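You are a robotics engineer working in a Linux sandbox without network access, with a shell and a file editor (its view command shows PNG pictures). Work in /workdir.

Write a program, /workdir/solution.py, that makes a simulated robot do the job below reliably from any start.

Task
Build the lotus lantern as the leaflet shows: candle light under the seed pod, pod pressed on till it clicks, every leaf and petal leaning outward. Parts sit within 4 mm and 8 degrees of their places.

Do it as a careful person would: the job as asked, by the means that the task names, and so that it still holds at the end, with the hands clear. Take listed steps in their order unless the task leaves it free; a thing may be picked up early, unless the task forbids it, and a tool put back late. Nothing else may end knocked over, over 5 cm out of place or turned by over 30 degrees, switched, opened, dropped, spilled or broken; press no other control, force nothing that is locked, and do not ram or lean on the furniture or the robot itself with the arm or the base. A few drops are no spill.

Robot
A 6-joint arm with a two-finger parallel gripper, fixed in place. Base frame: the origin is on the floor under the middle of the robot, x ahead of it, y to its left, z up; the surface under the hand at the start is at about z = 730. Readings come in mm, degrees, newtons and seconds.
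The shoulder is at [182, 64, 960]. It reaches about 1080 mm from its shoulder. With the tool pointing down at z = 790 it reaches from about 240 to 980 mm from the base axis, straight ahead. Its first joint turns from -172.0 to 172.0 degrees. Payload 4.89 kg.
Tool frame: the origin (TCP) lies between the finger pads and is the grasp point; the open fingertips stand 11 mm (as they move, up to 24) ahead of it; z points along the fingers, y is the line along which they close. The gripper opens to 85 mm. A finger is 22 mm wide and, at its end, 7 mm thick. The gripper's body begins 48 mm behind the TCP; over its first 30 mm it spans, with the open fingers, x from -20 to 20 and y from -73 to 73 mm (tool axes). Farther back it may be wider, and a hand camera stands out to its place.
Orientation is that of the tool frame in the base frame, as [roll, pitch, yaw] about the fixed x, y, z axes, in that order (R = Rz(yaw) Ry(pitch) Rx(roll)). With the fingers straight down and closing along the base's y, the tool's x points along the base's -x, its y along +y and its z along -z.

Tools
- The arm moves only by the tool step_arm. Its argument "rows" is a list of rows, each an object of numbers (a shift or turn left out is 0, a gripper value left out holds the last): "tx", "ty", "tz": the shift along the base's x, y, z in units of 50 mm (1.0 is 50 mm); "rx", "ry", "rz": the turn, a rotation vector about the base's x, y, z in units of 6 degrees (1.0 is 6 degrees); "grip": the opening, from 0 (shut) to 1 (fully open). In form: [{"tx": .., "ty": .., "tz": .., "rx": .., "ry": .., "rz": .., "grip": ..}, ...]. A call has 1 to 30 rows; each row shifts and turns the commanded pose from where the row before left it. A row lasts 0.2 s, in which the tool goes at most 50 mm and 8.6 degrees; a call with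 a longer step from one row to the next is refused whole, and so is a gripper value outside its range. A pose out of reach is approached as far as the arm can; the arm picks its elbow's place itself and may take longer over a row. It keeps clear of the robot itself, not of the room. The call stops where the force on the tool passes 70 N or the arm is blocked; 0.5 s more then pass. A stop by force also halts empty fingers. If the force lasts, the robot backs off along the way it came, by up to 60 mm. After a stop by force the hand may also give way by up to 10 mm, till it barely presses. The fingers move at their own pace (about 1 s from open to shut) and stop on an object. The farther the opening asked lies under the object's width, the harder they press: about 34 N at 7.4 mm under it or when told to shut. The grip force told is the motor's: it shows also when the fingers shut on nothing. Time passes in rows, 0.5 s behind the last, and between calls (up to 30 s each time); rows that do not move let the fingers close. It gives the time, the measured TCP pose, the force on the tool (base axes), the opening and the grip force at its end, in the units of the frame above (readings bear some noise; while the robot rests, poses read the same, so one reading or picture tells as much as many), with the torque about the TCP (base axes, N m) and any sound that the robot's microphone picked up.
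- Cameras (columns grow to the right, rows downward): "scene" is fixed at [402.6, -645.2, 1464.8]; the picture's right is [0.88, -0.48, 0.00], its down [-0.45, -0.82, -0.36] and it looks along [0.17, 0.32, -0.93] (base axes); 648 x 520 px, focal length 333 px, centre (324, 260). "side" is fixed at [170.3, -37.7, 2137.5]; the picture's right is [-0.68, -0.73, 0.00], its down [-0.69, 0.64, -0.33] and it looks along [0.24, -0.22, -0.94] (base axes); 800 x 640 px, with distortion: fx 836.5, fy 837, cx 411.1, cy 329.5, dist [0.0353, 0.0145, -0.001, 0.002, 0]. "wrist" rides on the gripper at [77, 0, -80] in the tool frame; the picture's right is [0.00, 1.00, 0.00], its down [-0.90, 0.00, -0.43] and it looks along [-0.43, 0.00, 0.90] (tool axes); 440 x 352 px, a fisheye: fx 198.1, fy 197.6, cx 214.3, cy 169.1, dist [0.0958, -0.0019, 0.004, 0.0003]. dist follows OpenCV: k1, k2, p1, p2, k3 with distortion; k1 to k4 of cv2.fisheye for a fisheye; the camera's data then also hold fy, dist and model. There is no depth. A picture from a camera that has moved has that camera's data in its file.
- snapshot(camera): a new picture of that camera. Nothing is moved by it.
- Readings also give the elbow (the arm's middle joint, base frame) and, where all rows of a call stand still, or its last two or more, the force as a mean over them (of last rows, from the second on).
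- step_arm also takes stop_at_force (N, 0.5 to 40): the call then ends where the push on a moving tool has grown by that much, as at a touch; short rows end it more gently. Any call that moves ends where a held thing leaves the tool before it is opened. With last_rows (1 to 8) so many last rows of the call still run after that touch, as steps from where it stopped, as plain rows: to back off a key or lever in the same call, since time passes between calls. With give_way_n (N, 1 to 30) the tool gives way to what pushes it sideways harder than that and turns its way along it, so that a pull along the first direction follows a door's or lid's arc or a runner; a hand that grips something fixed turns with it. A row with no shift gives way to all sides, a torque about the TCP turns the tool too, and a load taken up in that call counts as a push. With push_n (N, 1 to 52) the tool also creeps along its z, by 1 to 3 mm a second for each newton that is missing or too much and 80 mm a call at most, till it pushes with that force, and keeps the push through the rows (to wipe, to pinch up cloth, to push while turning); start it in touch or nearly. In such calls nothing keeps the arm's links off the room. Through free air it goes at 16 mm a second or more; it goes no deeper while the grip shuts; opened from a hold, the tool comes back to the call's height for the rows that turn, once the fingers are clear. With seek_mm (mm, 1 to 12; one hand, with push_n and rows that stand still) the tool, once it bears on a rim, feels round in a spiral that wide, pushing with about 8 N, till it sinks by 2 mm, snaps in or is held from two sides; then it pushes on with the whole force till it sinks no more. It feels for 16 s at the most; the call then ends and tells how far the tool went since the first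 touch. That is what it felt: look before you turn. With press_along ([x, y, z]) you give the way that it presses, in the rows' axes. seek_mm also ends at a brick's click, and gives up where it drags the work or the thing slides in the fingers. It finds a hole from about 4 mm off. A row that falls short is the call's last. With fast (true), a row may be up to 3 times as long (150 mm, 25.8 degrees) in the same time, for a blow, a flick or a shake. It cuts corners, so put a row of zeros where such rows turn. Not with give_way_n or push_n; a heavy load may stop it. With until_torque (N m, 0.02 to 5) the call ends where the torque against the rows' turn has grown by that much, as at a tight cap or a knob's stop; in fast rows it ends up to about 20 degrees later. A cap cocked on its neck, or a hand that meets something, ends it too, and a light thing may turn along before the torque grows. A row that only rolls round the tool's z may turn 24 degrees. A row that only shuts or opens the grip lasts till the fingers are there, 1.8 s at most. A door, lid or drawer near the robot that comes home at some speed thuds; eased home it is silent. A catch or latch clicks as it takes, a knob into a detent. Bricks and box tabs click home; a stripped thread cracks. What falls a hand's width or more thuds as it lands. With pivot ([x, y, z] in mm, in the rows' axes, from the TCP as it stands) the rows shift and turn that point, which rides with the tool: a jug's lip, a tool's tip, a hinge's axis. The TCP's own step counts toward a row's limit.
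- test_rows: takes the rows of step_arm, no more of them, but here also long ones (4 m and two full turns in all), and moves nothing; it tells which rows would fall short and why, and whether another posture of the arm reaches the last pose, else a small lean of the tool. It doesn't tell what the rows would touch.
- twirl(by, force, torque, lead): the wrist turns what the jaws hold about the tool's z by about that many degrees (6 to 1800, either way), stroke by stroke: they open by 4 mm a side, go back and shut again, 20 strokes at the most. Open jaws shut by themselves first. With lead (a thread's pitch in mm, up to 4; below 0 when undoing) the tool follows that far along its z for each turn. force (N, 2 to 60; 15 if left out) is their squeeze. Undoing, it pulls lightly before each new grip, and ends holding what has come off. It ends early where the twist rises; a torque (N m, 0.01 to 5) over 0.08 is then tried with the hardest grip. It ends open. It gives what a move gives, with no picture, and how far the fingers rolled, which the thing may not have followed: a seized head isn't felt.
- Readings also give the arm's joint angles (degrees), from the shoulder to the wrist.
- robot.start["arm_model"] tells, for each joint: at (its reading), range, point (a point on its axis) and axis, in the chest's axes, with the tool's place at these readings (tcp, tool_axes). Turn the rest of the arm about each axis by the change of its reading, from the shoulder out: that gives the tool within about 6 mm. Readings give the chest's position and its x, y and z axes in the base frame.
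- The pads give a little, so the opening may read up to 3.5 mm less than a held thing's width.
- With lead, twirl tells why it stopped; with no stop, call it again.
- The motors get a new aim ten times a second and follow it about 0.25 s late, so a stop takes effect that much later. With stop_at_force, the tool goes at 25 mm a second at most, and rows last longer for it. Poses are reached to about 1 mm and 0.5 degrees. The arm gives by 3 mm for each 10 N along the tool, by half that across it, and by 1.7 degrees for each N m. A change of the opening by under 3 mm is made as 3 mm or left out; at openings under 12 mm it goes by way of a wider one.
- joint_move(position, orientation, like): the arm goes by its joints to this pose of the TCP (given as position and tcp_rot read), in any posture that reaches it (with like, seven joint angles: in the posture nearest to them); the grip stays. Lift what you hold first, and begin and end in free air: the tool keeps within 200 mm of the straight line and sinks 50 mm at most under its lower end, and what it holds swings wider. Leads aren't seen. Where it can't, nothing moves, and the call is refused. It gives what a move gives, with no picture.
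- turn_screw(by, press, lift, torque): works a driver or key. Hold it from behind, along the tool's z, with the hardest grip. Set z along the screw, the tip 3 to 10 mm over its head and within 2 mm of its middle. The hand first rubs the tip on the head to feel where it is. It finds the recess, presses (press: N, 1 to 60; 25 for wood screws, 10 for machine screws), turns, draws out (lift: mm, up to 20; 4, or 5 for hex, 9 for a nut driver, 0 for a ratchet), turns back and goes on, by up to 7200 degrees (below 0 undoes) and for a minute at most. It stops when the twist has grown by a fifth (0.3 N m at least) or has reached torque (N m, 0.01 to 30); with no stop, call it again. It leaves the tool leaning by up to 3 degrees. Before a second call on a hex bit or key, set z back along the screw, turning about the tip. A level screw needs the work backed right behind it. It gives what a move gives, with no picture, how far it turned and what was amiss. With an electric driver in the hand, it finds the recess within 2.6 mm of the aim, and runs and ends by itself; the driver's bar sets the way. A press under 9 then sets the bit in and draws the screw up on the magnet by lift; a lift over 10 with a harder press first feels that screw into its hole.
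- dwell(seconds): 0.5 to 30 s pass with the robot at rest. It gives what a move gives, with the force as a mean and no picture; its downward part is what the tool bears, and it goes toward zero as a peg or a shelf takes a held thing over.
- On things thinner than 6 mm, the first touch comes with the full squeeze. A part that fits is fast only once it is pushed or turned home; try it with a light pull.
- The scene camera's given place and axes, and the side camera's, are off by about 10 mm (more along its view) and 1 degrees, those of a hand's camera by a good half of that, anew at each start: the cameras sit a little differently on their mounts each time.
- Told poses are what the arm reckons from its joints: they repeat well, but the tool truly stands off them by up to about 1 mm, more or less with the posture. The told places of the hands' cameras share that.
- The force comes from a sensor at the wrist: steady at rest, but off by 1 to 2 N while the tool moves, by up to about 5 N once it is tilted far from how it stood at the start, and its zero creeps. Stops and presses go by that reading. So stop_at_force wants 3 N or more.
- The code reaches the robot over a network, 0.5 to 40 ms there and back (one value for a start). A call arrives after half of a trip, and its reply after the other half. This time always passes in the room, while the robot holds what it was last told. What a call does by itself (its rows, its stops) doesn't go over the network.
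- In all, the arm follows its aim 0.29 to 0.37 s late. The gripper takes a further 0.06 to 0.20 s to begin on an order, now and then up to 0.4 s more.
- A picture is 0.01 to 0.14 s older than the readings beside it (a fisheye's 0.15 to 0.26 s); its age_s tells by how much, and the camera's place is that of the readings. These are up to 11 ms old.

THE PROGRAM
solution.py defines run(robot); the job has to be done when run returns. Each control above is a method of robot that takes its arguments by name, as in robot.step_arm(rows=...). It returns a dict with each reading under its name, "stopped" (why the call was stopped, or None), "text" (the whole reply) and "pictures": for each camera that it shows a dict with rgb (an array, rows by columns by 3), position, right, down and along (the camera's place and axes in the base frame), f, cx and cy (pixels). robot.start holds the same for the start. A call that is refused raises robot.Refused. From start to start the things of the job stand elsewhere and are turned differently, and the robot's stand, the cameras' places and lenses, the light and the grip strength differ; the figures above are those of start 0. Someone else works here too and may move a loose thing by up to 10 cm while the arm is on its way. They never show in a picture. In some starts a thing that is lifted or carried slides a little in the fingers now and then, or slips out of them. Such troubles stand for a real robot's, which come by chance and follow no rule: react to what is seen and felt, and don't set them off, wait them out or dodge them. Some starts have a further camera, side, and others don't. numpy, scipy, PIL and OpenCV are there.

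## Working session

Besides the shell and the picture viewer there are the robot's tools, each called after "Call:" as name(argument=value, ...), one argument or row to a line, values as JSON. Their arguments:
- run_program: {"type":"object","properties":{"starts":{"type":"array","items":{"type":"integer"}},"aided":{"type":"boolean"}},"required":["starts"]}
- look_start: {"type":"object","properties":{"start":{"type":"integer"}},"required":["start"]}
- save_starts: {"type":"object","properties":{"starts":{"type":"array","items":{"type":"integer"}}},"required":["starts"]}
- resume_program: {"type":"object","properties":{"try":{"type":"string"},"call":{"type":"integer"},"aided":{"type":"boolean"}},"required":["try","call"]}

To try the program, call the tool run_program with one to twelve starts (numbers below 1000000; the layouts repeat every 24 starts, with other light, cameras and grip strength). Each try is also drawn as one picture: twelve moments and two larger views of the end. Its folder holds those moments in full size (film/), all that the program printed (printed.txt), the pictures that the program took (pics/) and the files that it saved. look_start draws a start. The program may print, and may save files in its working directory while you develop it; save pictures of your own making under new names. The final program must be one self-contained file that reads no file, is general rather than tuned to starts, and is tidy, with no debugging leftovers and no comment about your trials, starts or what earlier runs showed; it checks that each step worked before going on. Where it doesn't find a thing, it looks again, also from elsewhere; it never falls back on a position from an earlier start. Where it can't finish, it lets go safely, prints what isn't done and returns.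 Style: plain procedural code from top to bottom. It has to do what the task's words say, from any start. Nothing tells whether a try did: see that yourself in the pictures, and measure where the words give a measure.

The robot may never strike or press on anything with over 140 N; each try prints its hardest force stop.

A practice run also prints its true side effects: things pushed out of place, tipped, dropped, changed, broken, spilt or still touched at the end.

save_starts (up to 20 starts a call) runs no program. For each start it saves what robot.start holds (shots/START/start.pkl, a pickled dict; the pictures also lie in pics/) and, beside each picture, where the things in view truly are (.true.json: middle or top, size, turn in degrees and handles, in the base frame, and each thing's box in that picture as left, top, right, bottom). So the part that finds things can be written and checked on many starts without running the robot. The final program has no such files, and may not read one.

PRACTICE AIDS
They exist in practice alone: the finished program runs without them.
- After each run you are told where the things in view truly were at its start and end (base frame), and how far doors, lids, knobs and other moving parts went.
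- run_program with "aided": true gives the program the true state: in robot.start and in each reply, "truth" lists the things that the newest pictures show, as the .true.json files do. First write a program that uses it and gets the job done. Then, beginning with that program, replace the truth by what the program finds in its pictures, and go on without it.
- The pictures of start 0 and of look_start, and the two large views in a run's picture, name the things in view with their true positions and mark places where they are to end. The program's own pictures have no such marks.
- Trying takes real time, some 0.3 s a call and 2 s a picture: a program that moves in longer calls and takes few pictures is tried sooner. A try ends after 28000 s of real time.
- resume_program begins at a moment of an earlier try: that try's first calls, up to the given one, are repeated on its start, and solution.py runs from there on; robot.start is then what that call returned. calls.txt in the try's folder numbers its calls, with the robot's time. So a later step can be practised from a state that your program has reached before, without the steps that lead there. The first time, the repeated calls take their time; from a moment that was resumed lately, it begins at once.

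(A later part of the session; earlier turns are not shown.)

Call:
run_program(
  starts=[0,1,2,3,4,5,6,7,8,9,10,11],
  aided=true,
)

```text
start 0: the program ran to its end; ended at 51 s after 42 calls; force stops 0; side effects: none; picture: runs/007_start0/film.png
truly, at the start (base frame, mm): green leaf middle [451.0, -695.0, 732.0], turned 101.0 degrees; green leaf middle [612.0, -602.0, 768.0], turned 0.0 degrees; green leaf middle [550.0, -731.0, 732.0], turned 39.0 degrees; green leaf middle [840.0, -604.0, 732.0], turned -144.0 degrees; pink petal middle [693.0, -27.0, 740.0], turned 95.0 degrees; pink petal middle [610.0, -65.0, 787.0], turned 0.0 degrees; pink petal middle [865.0, -38.0, 734.0], turned 64.0 degrees; pink petal middle [401.0, -41.0, 734.0], turned 44.0 degrees; pink petal middle [513.0, -205.0, 734.0], turned -15.0 degrees; pink petal middle [569.0, -173.0, 748.0], turned 112.0 degrees; pink petal middle [682.0, -145.0, 787.0], turned 0.0 degrees; pink petal middle [776.0, -186.0, 739.0], turned -36.0 degrees; white petal middle [762.0, -359.0, 736.0], turned 75.0 degrees; white petal middle [714.0, -690.0, 736.0], turned 18.0 degrees; white petal middle [399.0, -427.0, 736.0], turned -146.0 degrees; white petal middle [458.0, -615.0, 742.0], turned 12.0 degrees
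truly, at the end (base frame, mm): green leaf middle [451.0, -695.0, 732.0], turned 101.0 degrees; green leaf middle [612.0, -602.0, 768.0], turned 0.0 degrees; green leaf middle [550.0, -731.0, 732.0], turned 39.0 degrees; green leaf middle [840.0, -604.0, 732.0], turned -144.0 degrees; pink petal middle [693.0, -27.0, 740.0], turned 95.0 degrees; pink petal middle [610.0, -65.0, 787.0], turned 0.0 degrees; pink petal middle [865.0, -38.0, 734.0], turned 64.0 degrees; pink petal middle [401.0, -41.0, 734.0], turned 44.0 degrees; pink petal middle [513.0, -205.0, 734.0], turned -15.0 degrees; pink petal middle [569.0, -173.0, 748.0], turned 112.0 degrees; pink petal middle [682.0, -145.0, 787.0], turned 0.0 degrees; pink petal middle [776.0, -186.0, 739.0], turned -36.0 degrees; white petal middle [762.0, -359.0, 736.0], turned 75.0 degrees; white petal middle [714.0, -690.0, 736.0], turned 18.0 degrees; white petal middle [399.0, -427.0, 736.0], turned -146.0 degrees; white petal middle [458.0, -615.0, 742.0], turned 12.0 degrees

start 1: the program ran to its end; ended at 52 s after 42 calls; force stops 0; side effects: none; picture: runs/007_start1/film.png
truly, at the start (base frame, mm): green leaf middle [798.0, 511.0, 732.0], turned -14.0 degrees; green leaf middle [710.0, 673.0, 739.0], turned -20.0 degrees; green leaf middle [433.0, 356.0, 732.0], turned 176.0 degrees; green leaf middle [559.0, 298.0, 732.0], turned -172.0 degrees; pink petal middle [115.0, 488.0, 787.0], turned 90.0 degrees; pink petal middle [149.0, 695.0, 744.0], turned -63.0 degrees; pink petal middle [115.0, 632.0, 787.0], turned 90.0 degrees; pink petal middle [23.0, 768.0, 734.0], turned 6.0 degrees; pink petal middle [243.0, 506.0, 736.0], turned -107.0 degrees; pink petal middle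 [216.0, 318.0, 734.0], turned -60.0 degrees; pink petal middle [219.0, 635.0, 744.0], turned 177.0 degrees; pink petal middle [242.0, 708.0, 736.0], turned -95.0 degrees; white petal middle [368.0, 417.0, 736.0], turned -104.0 degrees; white petal middle [265.0, 379.0, 736.0], turned -160.0 degrees; white petal middle [731.0, 614.0, 737.0], turned 79.0 degrees; white petal middle [588.0, 476.0, 748.0], turned -16.0 degrees
truly, at the end (base frame, mm): green leaf middle [798.0, 511.0, 732.0], turned -14.0 degrees; green leaf middle [710.0, 673.0, 739.0], turned -20.0 degrees; green leaf middle [433.0, 356.0, 732.0], turned 176.0 degrees; green leaf middle [559.0, 298.0, 732.0], turned -172.0 degrees; pink petal middle [115.0, 488.0, 787.0], turned 90.0 degrees; pink petal middle [149.0, 695.0, 744.0], turned -63.0 degrees; pink petal middle [115.0, 632.0, 787.0], turned 90.0 degrees; pink petal middle [23.0, 768.0, 734.0], turned 6.0 degrees; pink petal middle [243.0, 506.0, 736.0], turned -107.0 degrees; pink petal middle [216.0, 318.0, 734.0], turned -60.0 degrees; pink petal middle [219.0, 635.0, 744.0], turned 177.0 degrees; pink petal middle [242.0, 708.0, 736.0], turned -95.0 degrees; white petal middle [368.0, 417.0, 736.0], turned -104.0 degrees; white petal middle [265.0, 379.0, 736.0], turned -160.0 degrees; white petal middle [731.0, 614.0, 737.0], turned 79.0 degrees; white petal middle [588.0, 476.0, 748.0], turned -16.0 degrees

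start 2: the program ran to its end; ended at 54 s after 42 calls; force stops 0; side effects: none; picture: runs/007_start2/film.png
truly, at the start (base frame, mm): green leaf middle [509.0, -410.0, 732.0], turned 32.0 degrees; green leaf middle [702.0, -683.0, 739.0], turned 96.0 degrees; green leaf middle [744.0, -789.0, 732.0], turned -16.0 degrees; green leaf middle [461.0, -688.0, 732.0], turned 23.0 degrees; pink petal middle [422.0, -122.0, 734.0], turned 158.0 degrees; pink petal middle [665.0, -126.0, 734.0], turned -44.0 degrees; pink petal middle [964.0, -88.0, 734.0], turned 109.0 degrees; pink petal middle [837.0, -114.0, 734.0], turned -165.0 degrees; pink petal middle [557.0, -497.0, 734.0], turned -179.0 degrees; pink petal middle [660.0, -307.0, 746.0], turned -25.0 degrees; pink petal middle [752.0, -306.0, 749.0], turned -138.0 degrees; pink petal middle [870.0, -230.0, 739.0], turned 110.0 degrees; white petal middle [617.0, -615.0, 790.0], turned 0.0 degrees; white petal middle [554.0, -604.0, 742.0], turned 13.0 degrees; white petal middle [790.0, -535.0, 743.0], turned 100.0 degrees; white petal middle [666.0, -616.0, 761.0], turned -150.0 degrees
truly, at the end (base frame, mm): green leaf middle [509.0, -410.0, 732.0], turned 32.0 degrees; green leaf middle [702.0, -683.0, 739.0], turned 96.0 degrees; green leaf middle [744.0, -789.0, 732.0], turned -16.0 degrees; green leaf middle [461.0, -688.0, 732.0], turned 23.0 degrees; pink petal middle [422.0, -122.0, 734.0], turned 158.0 degrees; pink petal middle [665.0, -126.0, 734.0], turned -44.0 degrees; pink petal middle [964.0, -88.0, 734.0], turned 109.0 degrees; pink petal middle [837.0, -114.0, 734.0], turned -165.0 degrees; pink petal middle [557.0, -497.0, 734.0], turned -179.0 degrees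; pink petal middle [660.0, -307.0, 746.0], turned -25.0 degrees; pink petal middle [752.0, -306.0, 749.0], turned -138.0 degrees; pink petal middle [870.0, -230.0, 739.0], turned 110.0 degrees; white petal middle [617.0, -615.0, 790.0], turned 0.0 degrees; white petal middle [554.0, -604.0, 742.0], turned 13.0 degrees; white petal middle [790.0, -535.0, 743.0], turned 100.0 degrees; white petal middle [666.0, -616.0, 761.0], turned -150.0 degrees

start 3: the program ran to its end; ended at 50 s after 42 calls; force stops 0; side effects: none; picture: runs/007_start3/film.png
truly, at the start (base frame, mm): green leaf middle [539.0, -655.0, 768.0], turned 0.0 degrees; green leaf middle [596.0, -760.0, 732.0], turned -86.0 degrees; green leaf middle [679.0, -655.0, 768.0], turned 0.0 degrees; green leaf middle [872.0, -652.0, 732.0], turned -134.0 degrees; pink petal middle [548.0, -126.0, 787.0], turned -2.0 degrees; pink petal middle [620.0, -129.0, 787.0], turned -2.0 degrees; pink petal middle [766.0, -118.0, 747.0], turned 84.0 degrees; pink petal middle [732.0, -32.0, 734.0], turned -24.0 degrees; pink petal middle [405.0, -109.0, 734.0], turned -78.0 degrees; pink petal middle [552.0, -192.0, 746.0], turned 118.0 degrees; pink petal middle [368.0, -328.0, 734.0], turned -120.0 degrees; pink petal middle [765.0, -207.0, 744.0], turned 76.0 degrees; white petal middle [645.0, -507.0, 736.0], turned -1.0 degrees; white petal middle [418.0, -677.0, 736.0], turned -132.0 degrees; white petal middle [416.0, -526.0, 736.0], turned -168.0 degrees; white petal middle [428.0, -386.0, 736.0], turned 100.0 degrees
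truly, at the end (base frame, mm): green leaf middle [539.0, -655.0, 768.0], turned 0.0 degrees; green leaf middle [596.0, -760.0, 732.0], turned -86.0 degrees; green leaf middle [679.0, -655.0, 768.0], turned 0.0 degrees; green leaf middle [872.0, -652.0, 732.0], turned -134.0 degrees; pink petal middle [548.0, -126.0, 787.0], turned -2.0 degrees; pink petal middle [620.0, -129.0, 787.0], turned -2.0 degrees; pink petal middle [766.0, -118.0, 747.0], turned 84.0 degrees; pink petal middle [732.0, -32.0, 734.0], turned -24.0 degrees; pink petal middle [405.0, -109.0, 734.0], turned -78.0 degrees; pink petal middle [552.0, -192.0, 746.0], turned 118.0 degrees; pink petal middle [368.0, -328.0, 734.0], turned -120.0 degrees; pink petal middle [765.0, -207.0, 744.0], turned 76.0 degrees; white petal middle [645.0, -507.0, 736.0], turned -1.0 degrees; white petal middle [418.0, -677.0, 736.0], turned -132.0 degrees; white petal middle [416.0, -526.0, 736.0], turned -168.0 degrees; white petal middle [428.0, -386.0, 736.0], turned 100.0 degrees

start 4: the program ran to its end; ended at 53 s after 42 calls; force stops 0; side effects: none; picture: runs/007_start4/film.png
truly, at the start (base frame, mm): green leaf middle [536.0, -601.0, 768.0], turned 0.0 degrees; green leaf middle [416.0, -700.0, 732.0], turned 175.0 degrees; green leaf middle [632.0, -644.0, 738.0], turned -140.0 degrees; green leaf middle [855.0, -640.0, 732.0], turned 23.0 degrees; pink petal middle [783.0, 2.0, 734.0], turned -85.0 degrees; pink petal middle [610.0, -65.0, 787.0], turned 0.0 degrees; pink petal middle [682.0, -65.0, 787.0], turned 0.0 degrees; pink petal middle [754.0, -65.0, 787.0], turned 0.0 degrees; pink petal middle [487.0, -98.0, 749.0], turned -62.0 degrees; pink petal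 middle [384.0, -282.0, 734.0], turned 147.0 degrees; pink petal middle [548.0, -158.0, 744.0], turned 85.0 degrees; pink petal middle [757.0, -151.0, 747.0], turned 0.0 degrees; white petal middle [468.0, -247.0, 736.0], turned -177.0 degrees; white petal middle [565.0, -508.0, 790.0], turned 9.0 degrees; white petal middle [808.0, -479.0, 759.0], turned 17.0 degrees; white petal middle [752.0, -670.0, 736.0], turned 57.0 degrees
truly, at the end (base frame, mm): green leaf middle [536.0, -601.0, 768.0], turned 0.0 degrees; green leaf middle [416.0, -700.0, 732.0], turned 175.0 degrees; green leaf middle [632.0, -644.0, 738.0], turned -140.0 degrees; green leaf middle [855.0, -640.0, 732.0], turned 23.0 degrees; pink petal middle [783.0, 2.0, 734.0], turned -85.0 degrees; pink petal middle [610.0, -65.0, 787.0], turned 0.0 degrees; pink petal middle [682.0, -65.0, 787.0], turned 0.0 degrees; pink petal middle [754.0, -65.0, 787.0], turned 0.0 degrees; pink petal middle [487.0, -98.0, 749.0], turned -62.0 degrees; pink petal middle [384.0, -282.0, 734.0], turned 147.0 degrees; pink petal middle [548.0, -158.0, 744.0], turned 85.0 degrees; pink petal middle [757.0, -151.0, 747.0], turned 0.0 degrees; white petal middle [468.0, -247.0, 736.0], turned -177.0 degrees; white petal middle [565.0, -508.0, 790.0], turned 9.0 degrees; white petal middle [808.0, -479.0, 759.0], turned 17.0 degrees; white petal middle [752.0, -670.0, 736.0], turned 57.0 degrees

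start 5: the program ran to its end; ended at 51 s after 42 calls; force stops 0; side effects: none; picture: runs/007_start5/film.png
truly, at the start (base frame, mm): green leaf middle [439.0, -514.0, 732.0], turned -153.0 degrees; green leaf middle [711.0, -669.0, 732.0], turned -82.0 degrees; green leaf middle [670.0, -562.0, 740.0], turned 85.0 degrees; green leaf middle [847.0, -554.0, 752.0], turned -31.0 degrees; pink petal middle [521.0, 31.0, 734.0], turned -18.0 degrees; pink petal middle [837.0, 40.0, 734.0], turned -125.0 degrees; pink petal middle [667.0, -72.0, 746.0], turned 32.0 degrees; pink petal middle [834.0, -42.0, 787.0], turned -4.0 degrees; pink petal middle [576.0, -241.0, 734.0], turned -96.0 degrees; pink petal middle [863.0, -295.0, 734.0], turned -132.0 degrees; pink petal middle [743.0, 35.0, 734.0], turned -50.0 degrees; pink petal middle [828.0, -122.0, 787.0], turned -4.0 degrees; white petal middle [641.0, -631.0, 736.0], turned 18.0 degrees; white petal middle [883.0, -349.0, 736.0], turned 44.0 degrees; white petal middle [803.0, -667.0, 736.0], turned -117.0 degrees; white petal middle [573.0, -380.0, 736.0], turned 21.0 degrees
truly, at the end (base frame, mm): green leaf middle [439.0, -514.0, 732.0], turned -153.0 degrees; green leaf middle [711.0, -669.0, 732.0], turned -82.0 degrees; green leaf middle [670.0, -562.0, 740.0], turned 85.0 degrees; green leaf middle [847.0, -554.0, 752.0], turned -31.0 degrees; pink petal middle [521.0, 31.0, 734.0], turned -18.0 degrees; pink petal middle [837.0, 40.0, 734.0], turned -125.0 degrees; pink petal middle [667.0, -72.0, 746.0], turned 32.0 degrees; pink petal middle [834.0, -42.0, 787.0], turned -4.0 degrees; pink petal middle [576.0, -241.0, 734.0], turned -96.0 degrees; pink petal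 middle [863.0, -295.0, 734.0], turned -132.0 degrees; pink petal middle [743.0, 35.0, 734.0], turned -50.0 degrees; pink petal middle [828.0, -122.0, 787.0], turned -4.0 degrees; white petal middle [641.0, -631.0, 736.0], turned 18.0 degrees; white petal middle [883.0, -349.0, 736.0], turned 44.0 degrees; white petal middle [803.0, -667.0, 736.0], turned -117.0 degrees; white petal middle [573.0, -380.0, 736.0], turned 21.0 degrees

start 6: the program ran to its end; ended at 52 s after 42 calls; force stops 0; side effects: none; picture: runs/007_start6/film.png
truly, at the start (base frame, mm): green leaf middle [676.0, -676.0, 733.0], turned -166.0 degrees; green leaf middle [870.0, -562.0, 732.0], turned 173.0 degrees; green leaf middle [607.0, -547.0, 751.0], turned -89.0 degrees; green leaf middle [775.0, -541.0, 768.0], turned 3.0 degrees; pink petal middle [430.0, -42.0, 734.0], turned 47.0 degrees; pink petal middle [660.0, -15.0, 787.0], turned 0.0 degrees; pink petal middle [764.0, -141.0, 739.0], turned -21.0 degrees; pink petal middle [804.0, -15.0, 787.0], turned 0.0 degrees; pink petal middle [421.0, -230.0, 734.0], turned 154.0 degrees; pink petal middle [581.0, 26.0, 739.0], turned 120.0 degrees; pink petal middle [894.0, 25.0, 734.0], turned -147.0 degrees; pink petal middle [517.0, -347.0, 734.0], turned -137.0 degrees; white petal middle [564.0, -394.0, 736.0], turned 15.0 degrees; white petal middle [622.0, -647.0, 737.0], turned -38.0 degrees; white petal middle [818.0, -300.0, 736.0], turned -117.0 degrees; white petal middle [722.0, -393.0, 736.0], turned 170.0 degrees
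truly, at the end (base frame, mm): green leaf middle [676.0, -676.0, 733.0], turned -166.0 degrees; green leaf middle [870.0, -562.0, 732.0], turned 173.0 degrees; green leaf middle [607.0, -547.0, 751.0], turned -89.0 degrees; green leaf middle [775.0, -541.0, 768.0], turned 3.0 degrees; pink petal middle [430.0, -42.0, 734.0], turned 47.0 degrees; pink petal middle [660.0, -15.0, 787.0], turned 0.0 degrees; pink petal middle [764.0, -141.0, 739.0], turned -21.0 degrees; pink petal middle [804.0, -15.0, 787.0], turned 0.0 degrees; pink petal middle [421.0, -230.0, 734.0], turned 154.0 degrees; pink petal middle [581.0, 26.0, 739.0], turned 120.0 degrees; pink petal middle [894.0, 25.0, 734.0], turned -147.0 degrees; pink petal middle [517.0, -347.0, 734.0], turned -137.0 degrees; white petal middle [564.0, -394.0, 736.0], turned 15.0 degrees; white petal middle [622.0, -647.0, 737.0], turned -38.0 degrees; white petal middle [818.0, -300.0, 736.0], turned -117.0 degrees; white petal middle [722.0, -393.0, 736.0], turned 170.0 degrees

start 7: the program ran to its end; ended at 50 s after 42 calls; force stops 0; side effects: none; picture: runs/007_start7/film.png
truly, at the start (base frame, mm): green leaf middle [599.0, -705.0, 732.0], turned -29.0 degrees; green leaf middle [741.0, -753.0, 732.0], turned 107.0 degrees; green leaf middle [729.0, -605.0, 768.0], turned 0.0 degrees; green leaf middle [901.0, -607.0, 732.0], turned -77.0 degrees; pink petal middle [496.0, -208.0, 734.0], turned 12.0 degrees; pink petal middle [597.0, -80.0, 748.0], turned -100.0 degrees; pink petal middle [672.0, -143.0, 744.0], turned 79.0 degrees; pink petal middle [732.0, -37.0, 740.0], turned 5.0 degrees; pink petal middle [531.0, -375.0, 734.0], turned 59.0 degrees; pink petal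 middle [919.0, -71.0, 734.0], turned -51.0 degrees; pink petal middle [803.0, -278.0, 740.0], turned -180.0 degrees; pink petal middle [809.0, -162.0, 787.0], turned -5.0 degrees; white petal middle [679.0, -490.0, 755.0], turned 71.0 degrees; white petal middle [531.0, -541.0, 747.0], turned 6.0 degrees; white petal middle [721.0, -485.0, 751.0], turned -44.0 degrees; white petal middle [799.0, -400.0, 736.0], turned -152.0 degrees
truly, at the end (base frame, mm): green leaf middle [599.0, -705.0, 732.0], turned -29.0 degrees; green leaf middle [741.0, -753.0, 732.0], turned 107.0 degrees; green leaf middle [729.0, -605.0, 768.0], turned 0.0 degrees; green leaf middle [901.0, -607.0, 732.0], turned -77.0 degrees; pink petal middle [496.0, -208.0, 734.0], turned 12.0 degrees; pink petal middle [597.0, -80.0, 748.0], turned -100.0 degrees; pink petal middle [672.0, -143.0, 744.0], turned 79.0 degrees; pink petal middle [732.0, -37.0, 740.0], turned 5.0 degrees; pink petal middle [531.0, -375.0, 734.0], turned 59.0 degrees; pink petal middle [919.0, -71.0, 734.0], turned -51.0 degrees; pink petal middle [803.0, -278.0, 740.0], turned -180.0 degrees; pink petal middle [809.0, -162.0, 787.0], turned -5.0 degrees; white petal middle [679.0, -490.0, 755.0], turned 71.0 degrees; white petal middle [531.0, -541.0, 747.0], turned 6.0 degrees; white petal middle [721.0, -485.0, 751.0], turned -44.0 degrees; white petal middle [799.0, -400.0, 736.0], turned -152.0 degrees

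start 8: the program ran to its end; ended at 53 s after 42 calls; force stops 0; side effects: none; picture: runs/007_start8/film.png
truly, at the start (base frame, mm): green leaf middle [630.0, -633.0, 738.0], turned 75.0 degrees; green leaf middle [430.0, -425.0, 732.0], turned -161.0 degrees; green leaf middle [873.0, -681.0, 732.0], turned 128.0 degrees; green leaf middle [691.0, -788.0, 732.0], turned -24.0 degrees; pink petal middle [538.0, -115.0, 787.0], turned 0.0 degrees; pink petal middle [610.0, -115.0, 787.0], turned 0.0 degrees; pink petal middle [410.0, -42.0, 734.0], turned 144.0 degrees; pink petal middle [699.0, -23.0, 734.0], turned 6.0 degrees; pink petal middle [383.0, -242.0, 734.0], turned 74.0 degrees; pink petal middle [557.0, -171.0, 748.0], turned 59.0 degrees; pink petal middle [679.0, -203.0, 750.0], turned -41.0 degrees; pink petal middle [883.0, -83.0, 734.0], turned 14.0 degrees; white petal middle [466.0, -532.0, 739.0], turned -47.0 degrees; white petal middle [474.0, -335.0, 736.0], turned -107.0 degrees; white petal middle [538.0, -740.0, 736.0], turned 170.0 degrees; white petal middle [775.0, -396.0, 736.0], turned 73.0 degrees
truly, at the end (base frame, mm): green leaf middle [630.0, -633.0, 738.0], turned 75.0 degrees; green leaf middle [430.0, -425.0, 732.0], turned -161.0 degrees; green leaf middle [873.0, -681.0, 732.0], turned 128.0 degrees; green leaf middle [691.0, -788.0, 732.0], turned -24.0 degrees; pink petal middle [538.0, -115.0, 787.0], turned 0.0 degrees; pink petal middle [610.0, -115.0, 787.0], turned 0.0 degrees; pink petal middle [410.0, -42.0, 734.0], turned 144.0 degrees; pink petal middle [699.0, -23.0, 734.0], turned 6.0 degrees; pink petal middle [383.0, -242.0, 734.0], turned 74.0 degrees; pink petal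 middle [557.0, -171.0, 748.0], turned 59.0 degrees; pink petal middle [679.0, -203.0, 750.0], turned -41.0 degrees; pink petal middle [883.0, -83.0, 734.0], turned 14.0 degrees; white petal middle [466.0, -532.0, 739.0], turned -47.0 degrees; white petal middle [474.0, -335.0, 736.0], turned -107.0 degrees; white petal middle [538.0, -740.0, 736.0], turned 170.0 degrees; white petal middle [775.0, -396.0, 736.0], turned 73.0 degrees

start 9: the program ran to its end; ended at 52 s after 42 calls; force stops 0; side effects: none; picture: runs/007_start9/film.png
truly, at the start (base frame, mm): green leaf middle [644.0, -706.0, 732.0], turned -70.0 degrees; green leaf middle [414.0, -640.0, 732.0], turned 147.0 degrees; green leaf middle [823.0, -577.0, 733.0], turned -47.0 degrees; green leaf middle [757.0, -721.0, 732.0], turned 35.0 degrees; pink petal middle [446.0, -77.0, 734.0], turned 139.0 degrees; pink petal middle [660.0, -65.0, 787.0], turned 0.0 degrees; pink petal middle [732.0, -65.0, 787.0], turned 0.0 degrees; pink petal middle [865.0, -10.0, 734.0], turned 108.0 degrees; pink petal middle [513.0, -225.0, 734.0], turned 85.0 degrees; pink petal middle [464.0, -341.0, 734.0], turned 109.0 degrees; pink petal middle [666.0, -143.0, 744.0], turned 99.0 degrees; pink petal middle [816.0, -135.0, 744.0], turned -110.0 degrees; white petal middle [472.0, -540.0, 736.0], turned -128.0 degrees; white petal middle [805.0, -278.0, 736.0], turned 172.0 degrees; white petal middle [844.0, -657.0, 736.0], turned 108.0 degrees; white petal middle [711.0, -457.0, 736.0], turned 178.0 degrees
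truly, at the end (base frame, mm): green leaf middle [644.0, -706.0, 732.0], turned -70.0 degrees; green leaf middle [414.0, -640.0, 732.0], turned 147.0 degrees; green leaf middle [823.0, -577.0, 733.0], turned -47.0 degrees; green leaf middle [757.0, -721.0, 732.0], turned 35.0 degrees; pink petal middle [446.0, -77.0, 734.0], turned 139.0 degrees; pink petal middle [660.0, -65.0, 787.0], turned 0.0 degrees; pink petal middle [732.0, -65.0, 787.0], turned 0.0 degrees; pink petal middle [865.0, -10.0, 734.0], turned 108.0 degrees; pink petal middle [513.0, -225.0, 734.0], turned 85.0 degrees; pink petal middle [464.0, -341.0, 734.0], turned 109.0 degrees; pink petal middle [666.0, -143.0, 744.0], turned 99.0 degrees; pink petal middle [816.0, -135.0, 744.0], turned -110.0 degrees; white petal middle [472.0, -540.0, 736.0], turned -128.0 degrees; white petal middle [805.0, -278.0, 736.0], turned 172.0 degrees; white petal middle [844.0, -657.0, 736.0], turned 108.0 degrees; white petal middle [711.0, -457.0, 736.0], turned 178.0 degrees

start 10: the program ran to its end; ended at 53 s after 42 calls; force stops 0; side effects: none; picture: runs/007_start10/film.png
truly, at the start (base frame, mm): green leaf middle [463.0, -689.0, 732.0], turned 127.0 degrees; green leaf middle [573.0, -591.0, 752.0], turned -8.0 degrees; green leaf middle [873.0, -684.0, 732.0], turned -77.0 degrees; green leaf middle [760.0, -732.0, 732.0], turned -117.0 degrees; pink petal middle [612.0, 0.0, 734.0], turned -31.0 degrees; pink petal middle [608.0, -123.0, 748.0], turned 53.0 degrees; pink petal middle [732.0, -65.0, 787.0], turned 0.0 degrees; pink petal middle [804.0, -65.0, 787.0], turned 0.0 degrees; pink petal middle [803.0, -195.0, 736.0], turned 159.0 degrees; pink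 petal middle [491.0, -246.0, 734.0], turned -27.0 degrees; pink petal middle [676.0, -130.0, 748.0], turned 94.0 degrees; pink petal middle [401.0, -152.0, 734.0], turned -163.0 degrees; white petal middle [466.0, -389.0, 736.0], turned 140.0 degrees; white petal middle [807.0, -406.0, 736.0], turned 140.0 degrees; white petal middle [693.0, -481.0, 747.0], turned -67.0 degrees; white petal middle [809.0, -332.0, 736.0], turned 67.0 degrees
truly, at the end (base frame, mm): green leaf middle [463.0, -689.0, 732.0], turned 127.0 degrees; green leaf middle [573.0, -591.0, 752.0], turned -8.0 degrees; green leaf middle [873.0, -684.0, 732.0], turned -77.0 degrees; green leaf middle [760.0, -732.0, 732.0], turned -117.0 degrees; pink petal middle [612.0, 0.0, 734.0], turned -31.0 degrees; pink petal middle [608.0, -123.0, 748.0], turned 53.0 degrees; pink petal middle [732.0, -65.0, 787.0], turned 0.0 degrees; pink petal middle [804.0, -65.0, 787.0], turned 0.0 degrees; pink petal middle [803.0, -195.0, 736.0], turned 159.0 degrees; pink petal middle [491.0, -246.0, 734.0], turned -27.0 degrees; pink petal middle [676.0, -130.0, 748.0], turned 94.0 degrees; pink petal middle [401.0, -152.0, 734.0], turned -163.0 degrees; white petal middle [466.0, -389.0, 736.0], turned 140.0 degrees; white petal middle [807.0, -406.0, 736.0], turned 140.0 degrees; white petal middle [693.0, -481.0, 747.0], turned -67.0 degrees; white petal middle [809.0, -332.0, 736.0], turned 67.0 degrees

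start 11: the program ran to its end; ended at 54 s after 42 calls; force stops 0; side effects: none; picture: runs/007_start11/film.png
truly, at the start (base frame, mm): green leaf middle [575.0, 425.0, 732.0], turned -135.0 degrees; green leaf middle [555.0, 559.0, 768.0], turned 90.0 degrees; green leaf middle [669.0, 497.0, 732.0], turned 42.0 degrees; green leaf middle [562.0, 802.0, 732.0], turned 164.0 degrees; pink petal middle [177.0, 378.0, 734.0], turned -144.0 degrees; pink petal middle [-11.0, 853.0, 734.0], turned 156.0 degrees; pink petal middle [-48.0, 682.0, 741.0], turned -25.0 degrees; pink petal middle [227.0, 718.0, 734.0], turned 97.0 degrees; pink petal middle [66.0, 643.0, 746.0], turned 5.0 degrees; pink petal middle [-21.0, 458.0, 741.0], turned -90.0 degrees; pink petal middle [152.0, 696.0, 739.0], turned -28.0 degrees; pink petal middle [396.0, 730.0, 734.0], turned -46.0 degrees; white petal middle [490.0, 401.0, 739.0], turned -134.0 degrees; white petal middle [436.0, 751.0, 736.0], turned 141.0 degrees; white petal middle [317.0, 403.0, 736.0], turned -92.0 degrees; white petal middle [471.0, 600.0, 790.0], turned 87.0 degrees
truly, at the end (base frame, mm): green leaf middle [575.0, 425.0, 732.0], turned -135.0 degrees; green leaf middle [555.0, 559.0, 768.0], turned 90.0 degrees; green leaf middle [669.0, 497.0, 732.0], turned 42.0 degrees; green leaf middle [562.0, 802.0, 732.0], turned 164.0 degrees; pink petal middle [177.0, 378.0, 734.0], turned -144.0 degrees; pink petal middle [-11.0, 853.0, 734.0], turned 156.0 degrees; pink petal middle [-48.0, 682.0, 741.0], turned -25.0 degrees; pink petal middle [227.0, 718.0, 734.0], turned 97.0 degrees; pink petal middle [66.0, 643.0, 746.0], turned 5.0 degrees; pink petal middle [-21.0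, 458.0, 741.0], turned -90.0 degrees; pink petal middle [152.0, 696.0, 739.0], turned -28.0 degrees; pink petal middle [396.0, 730.0, 734.0], turned -46.0 degrees; white petal middle [490.0, 401.0, 739.0], turned -134.0 degrees; white petal middle [436.0, 751.0, 736.0], turned 141.0 degrees; white petal middle [317.0, 403.0, 736.0], turned -92.0 degrees; white petal middle [471.0, 600.0, 790.0], turned 87.0 degrees
```

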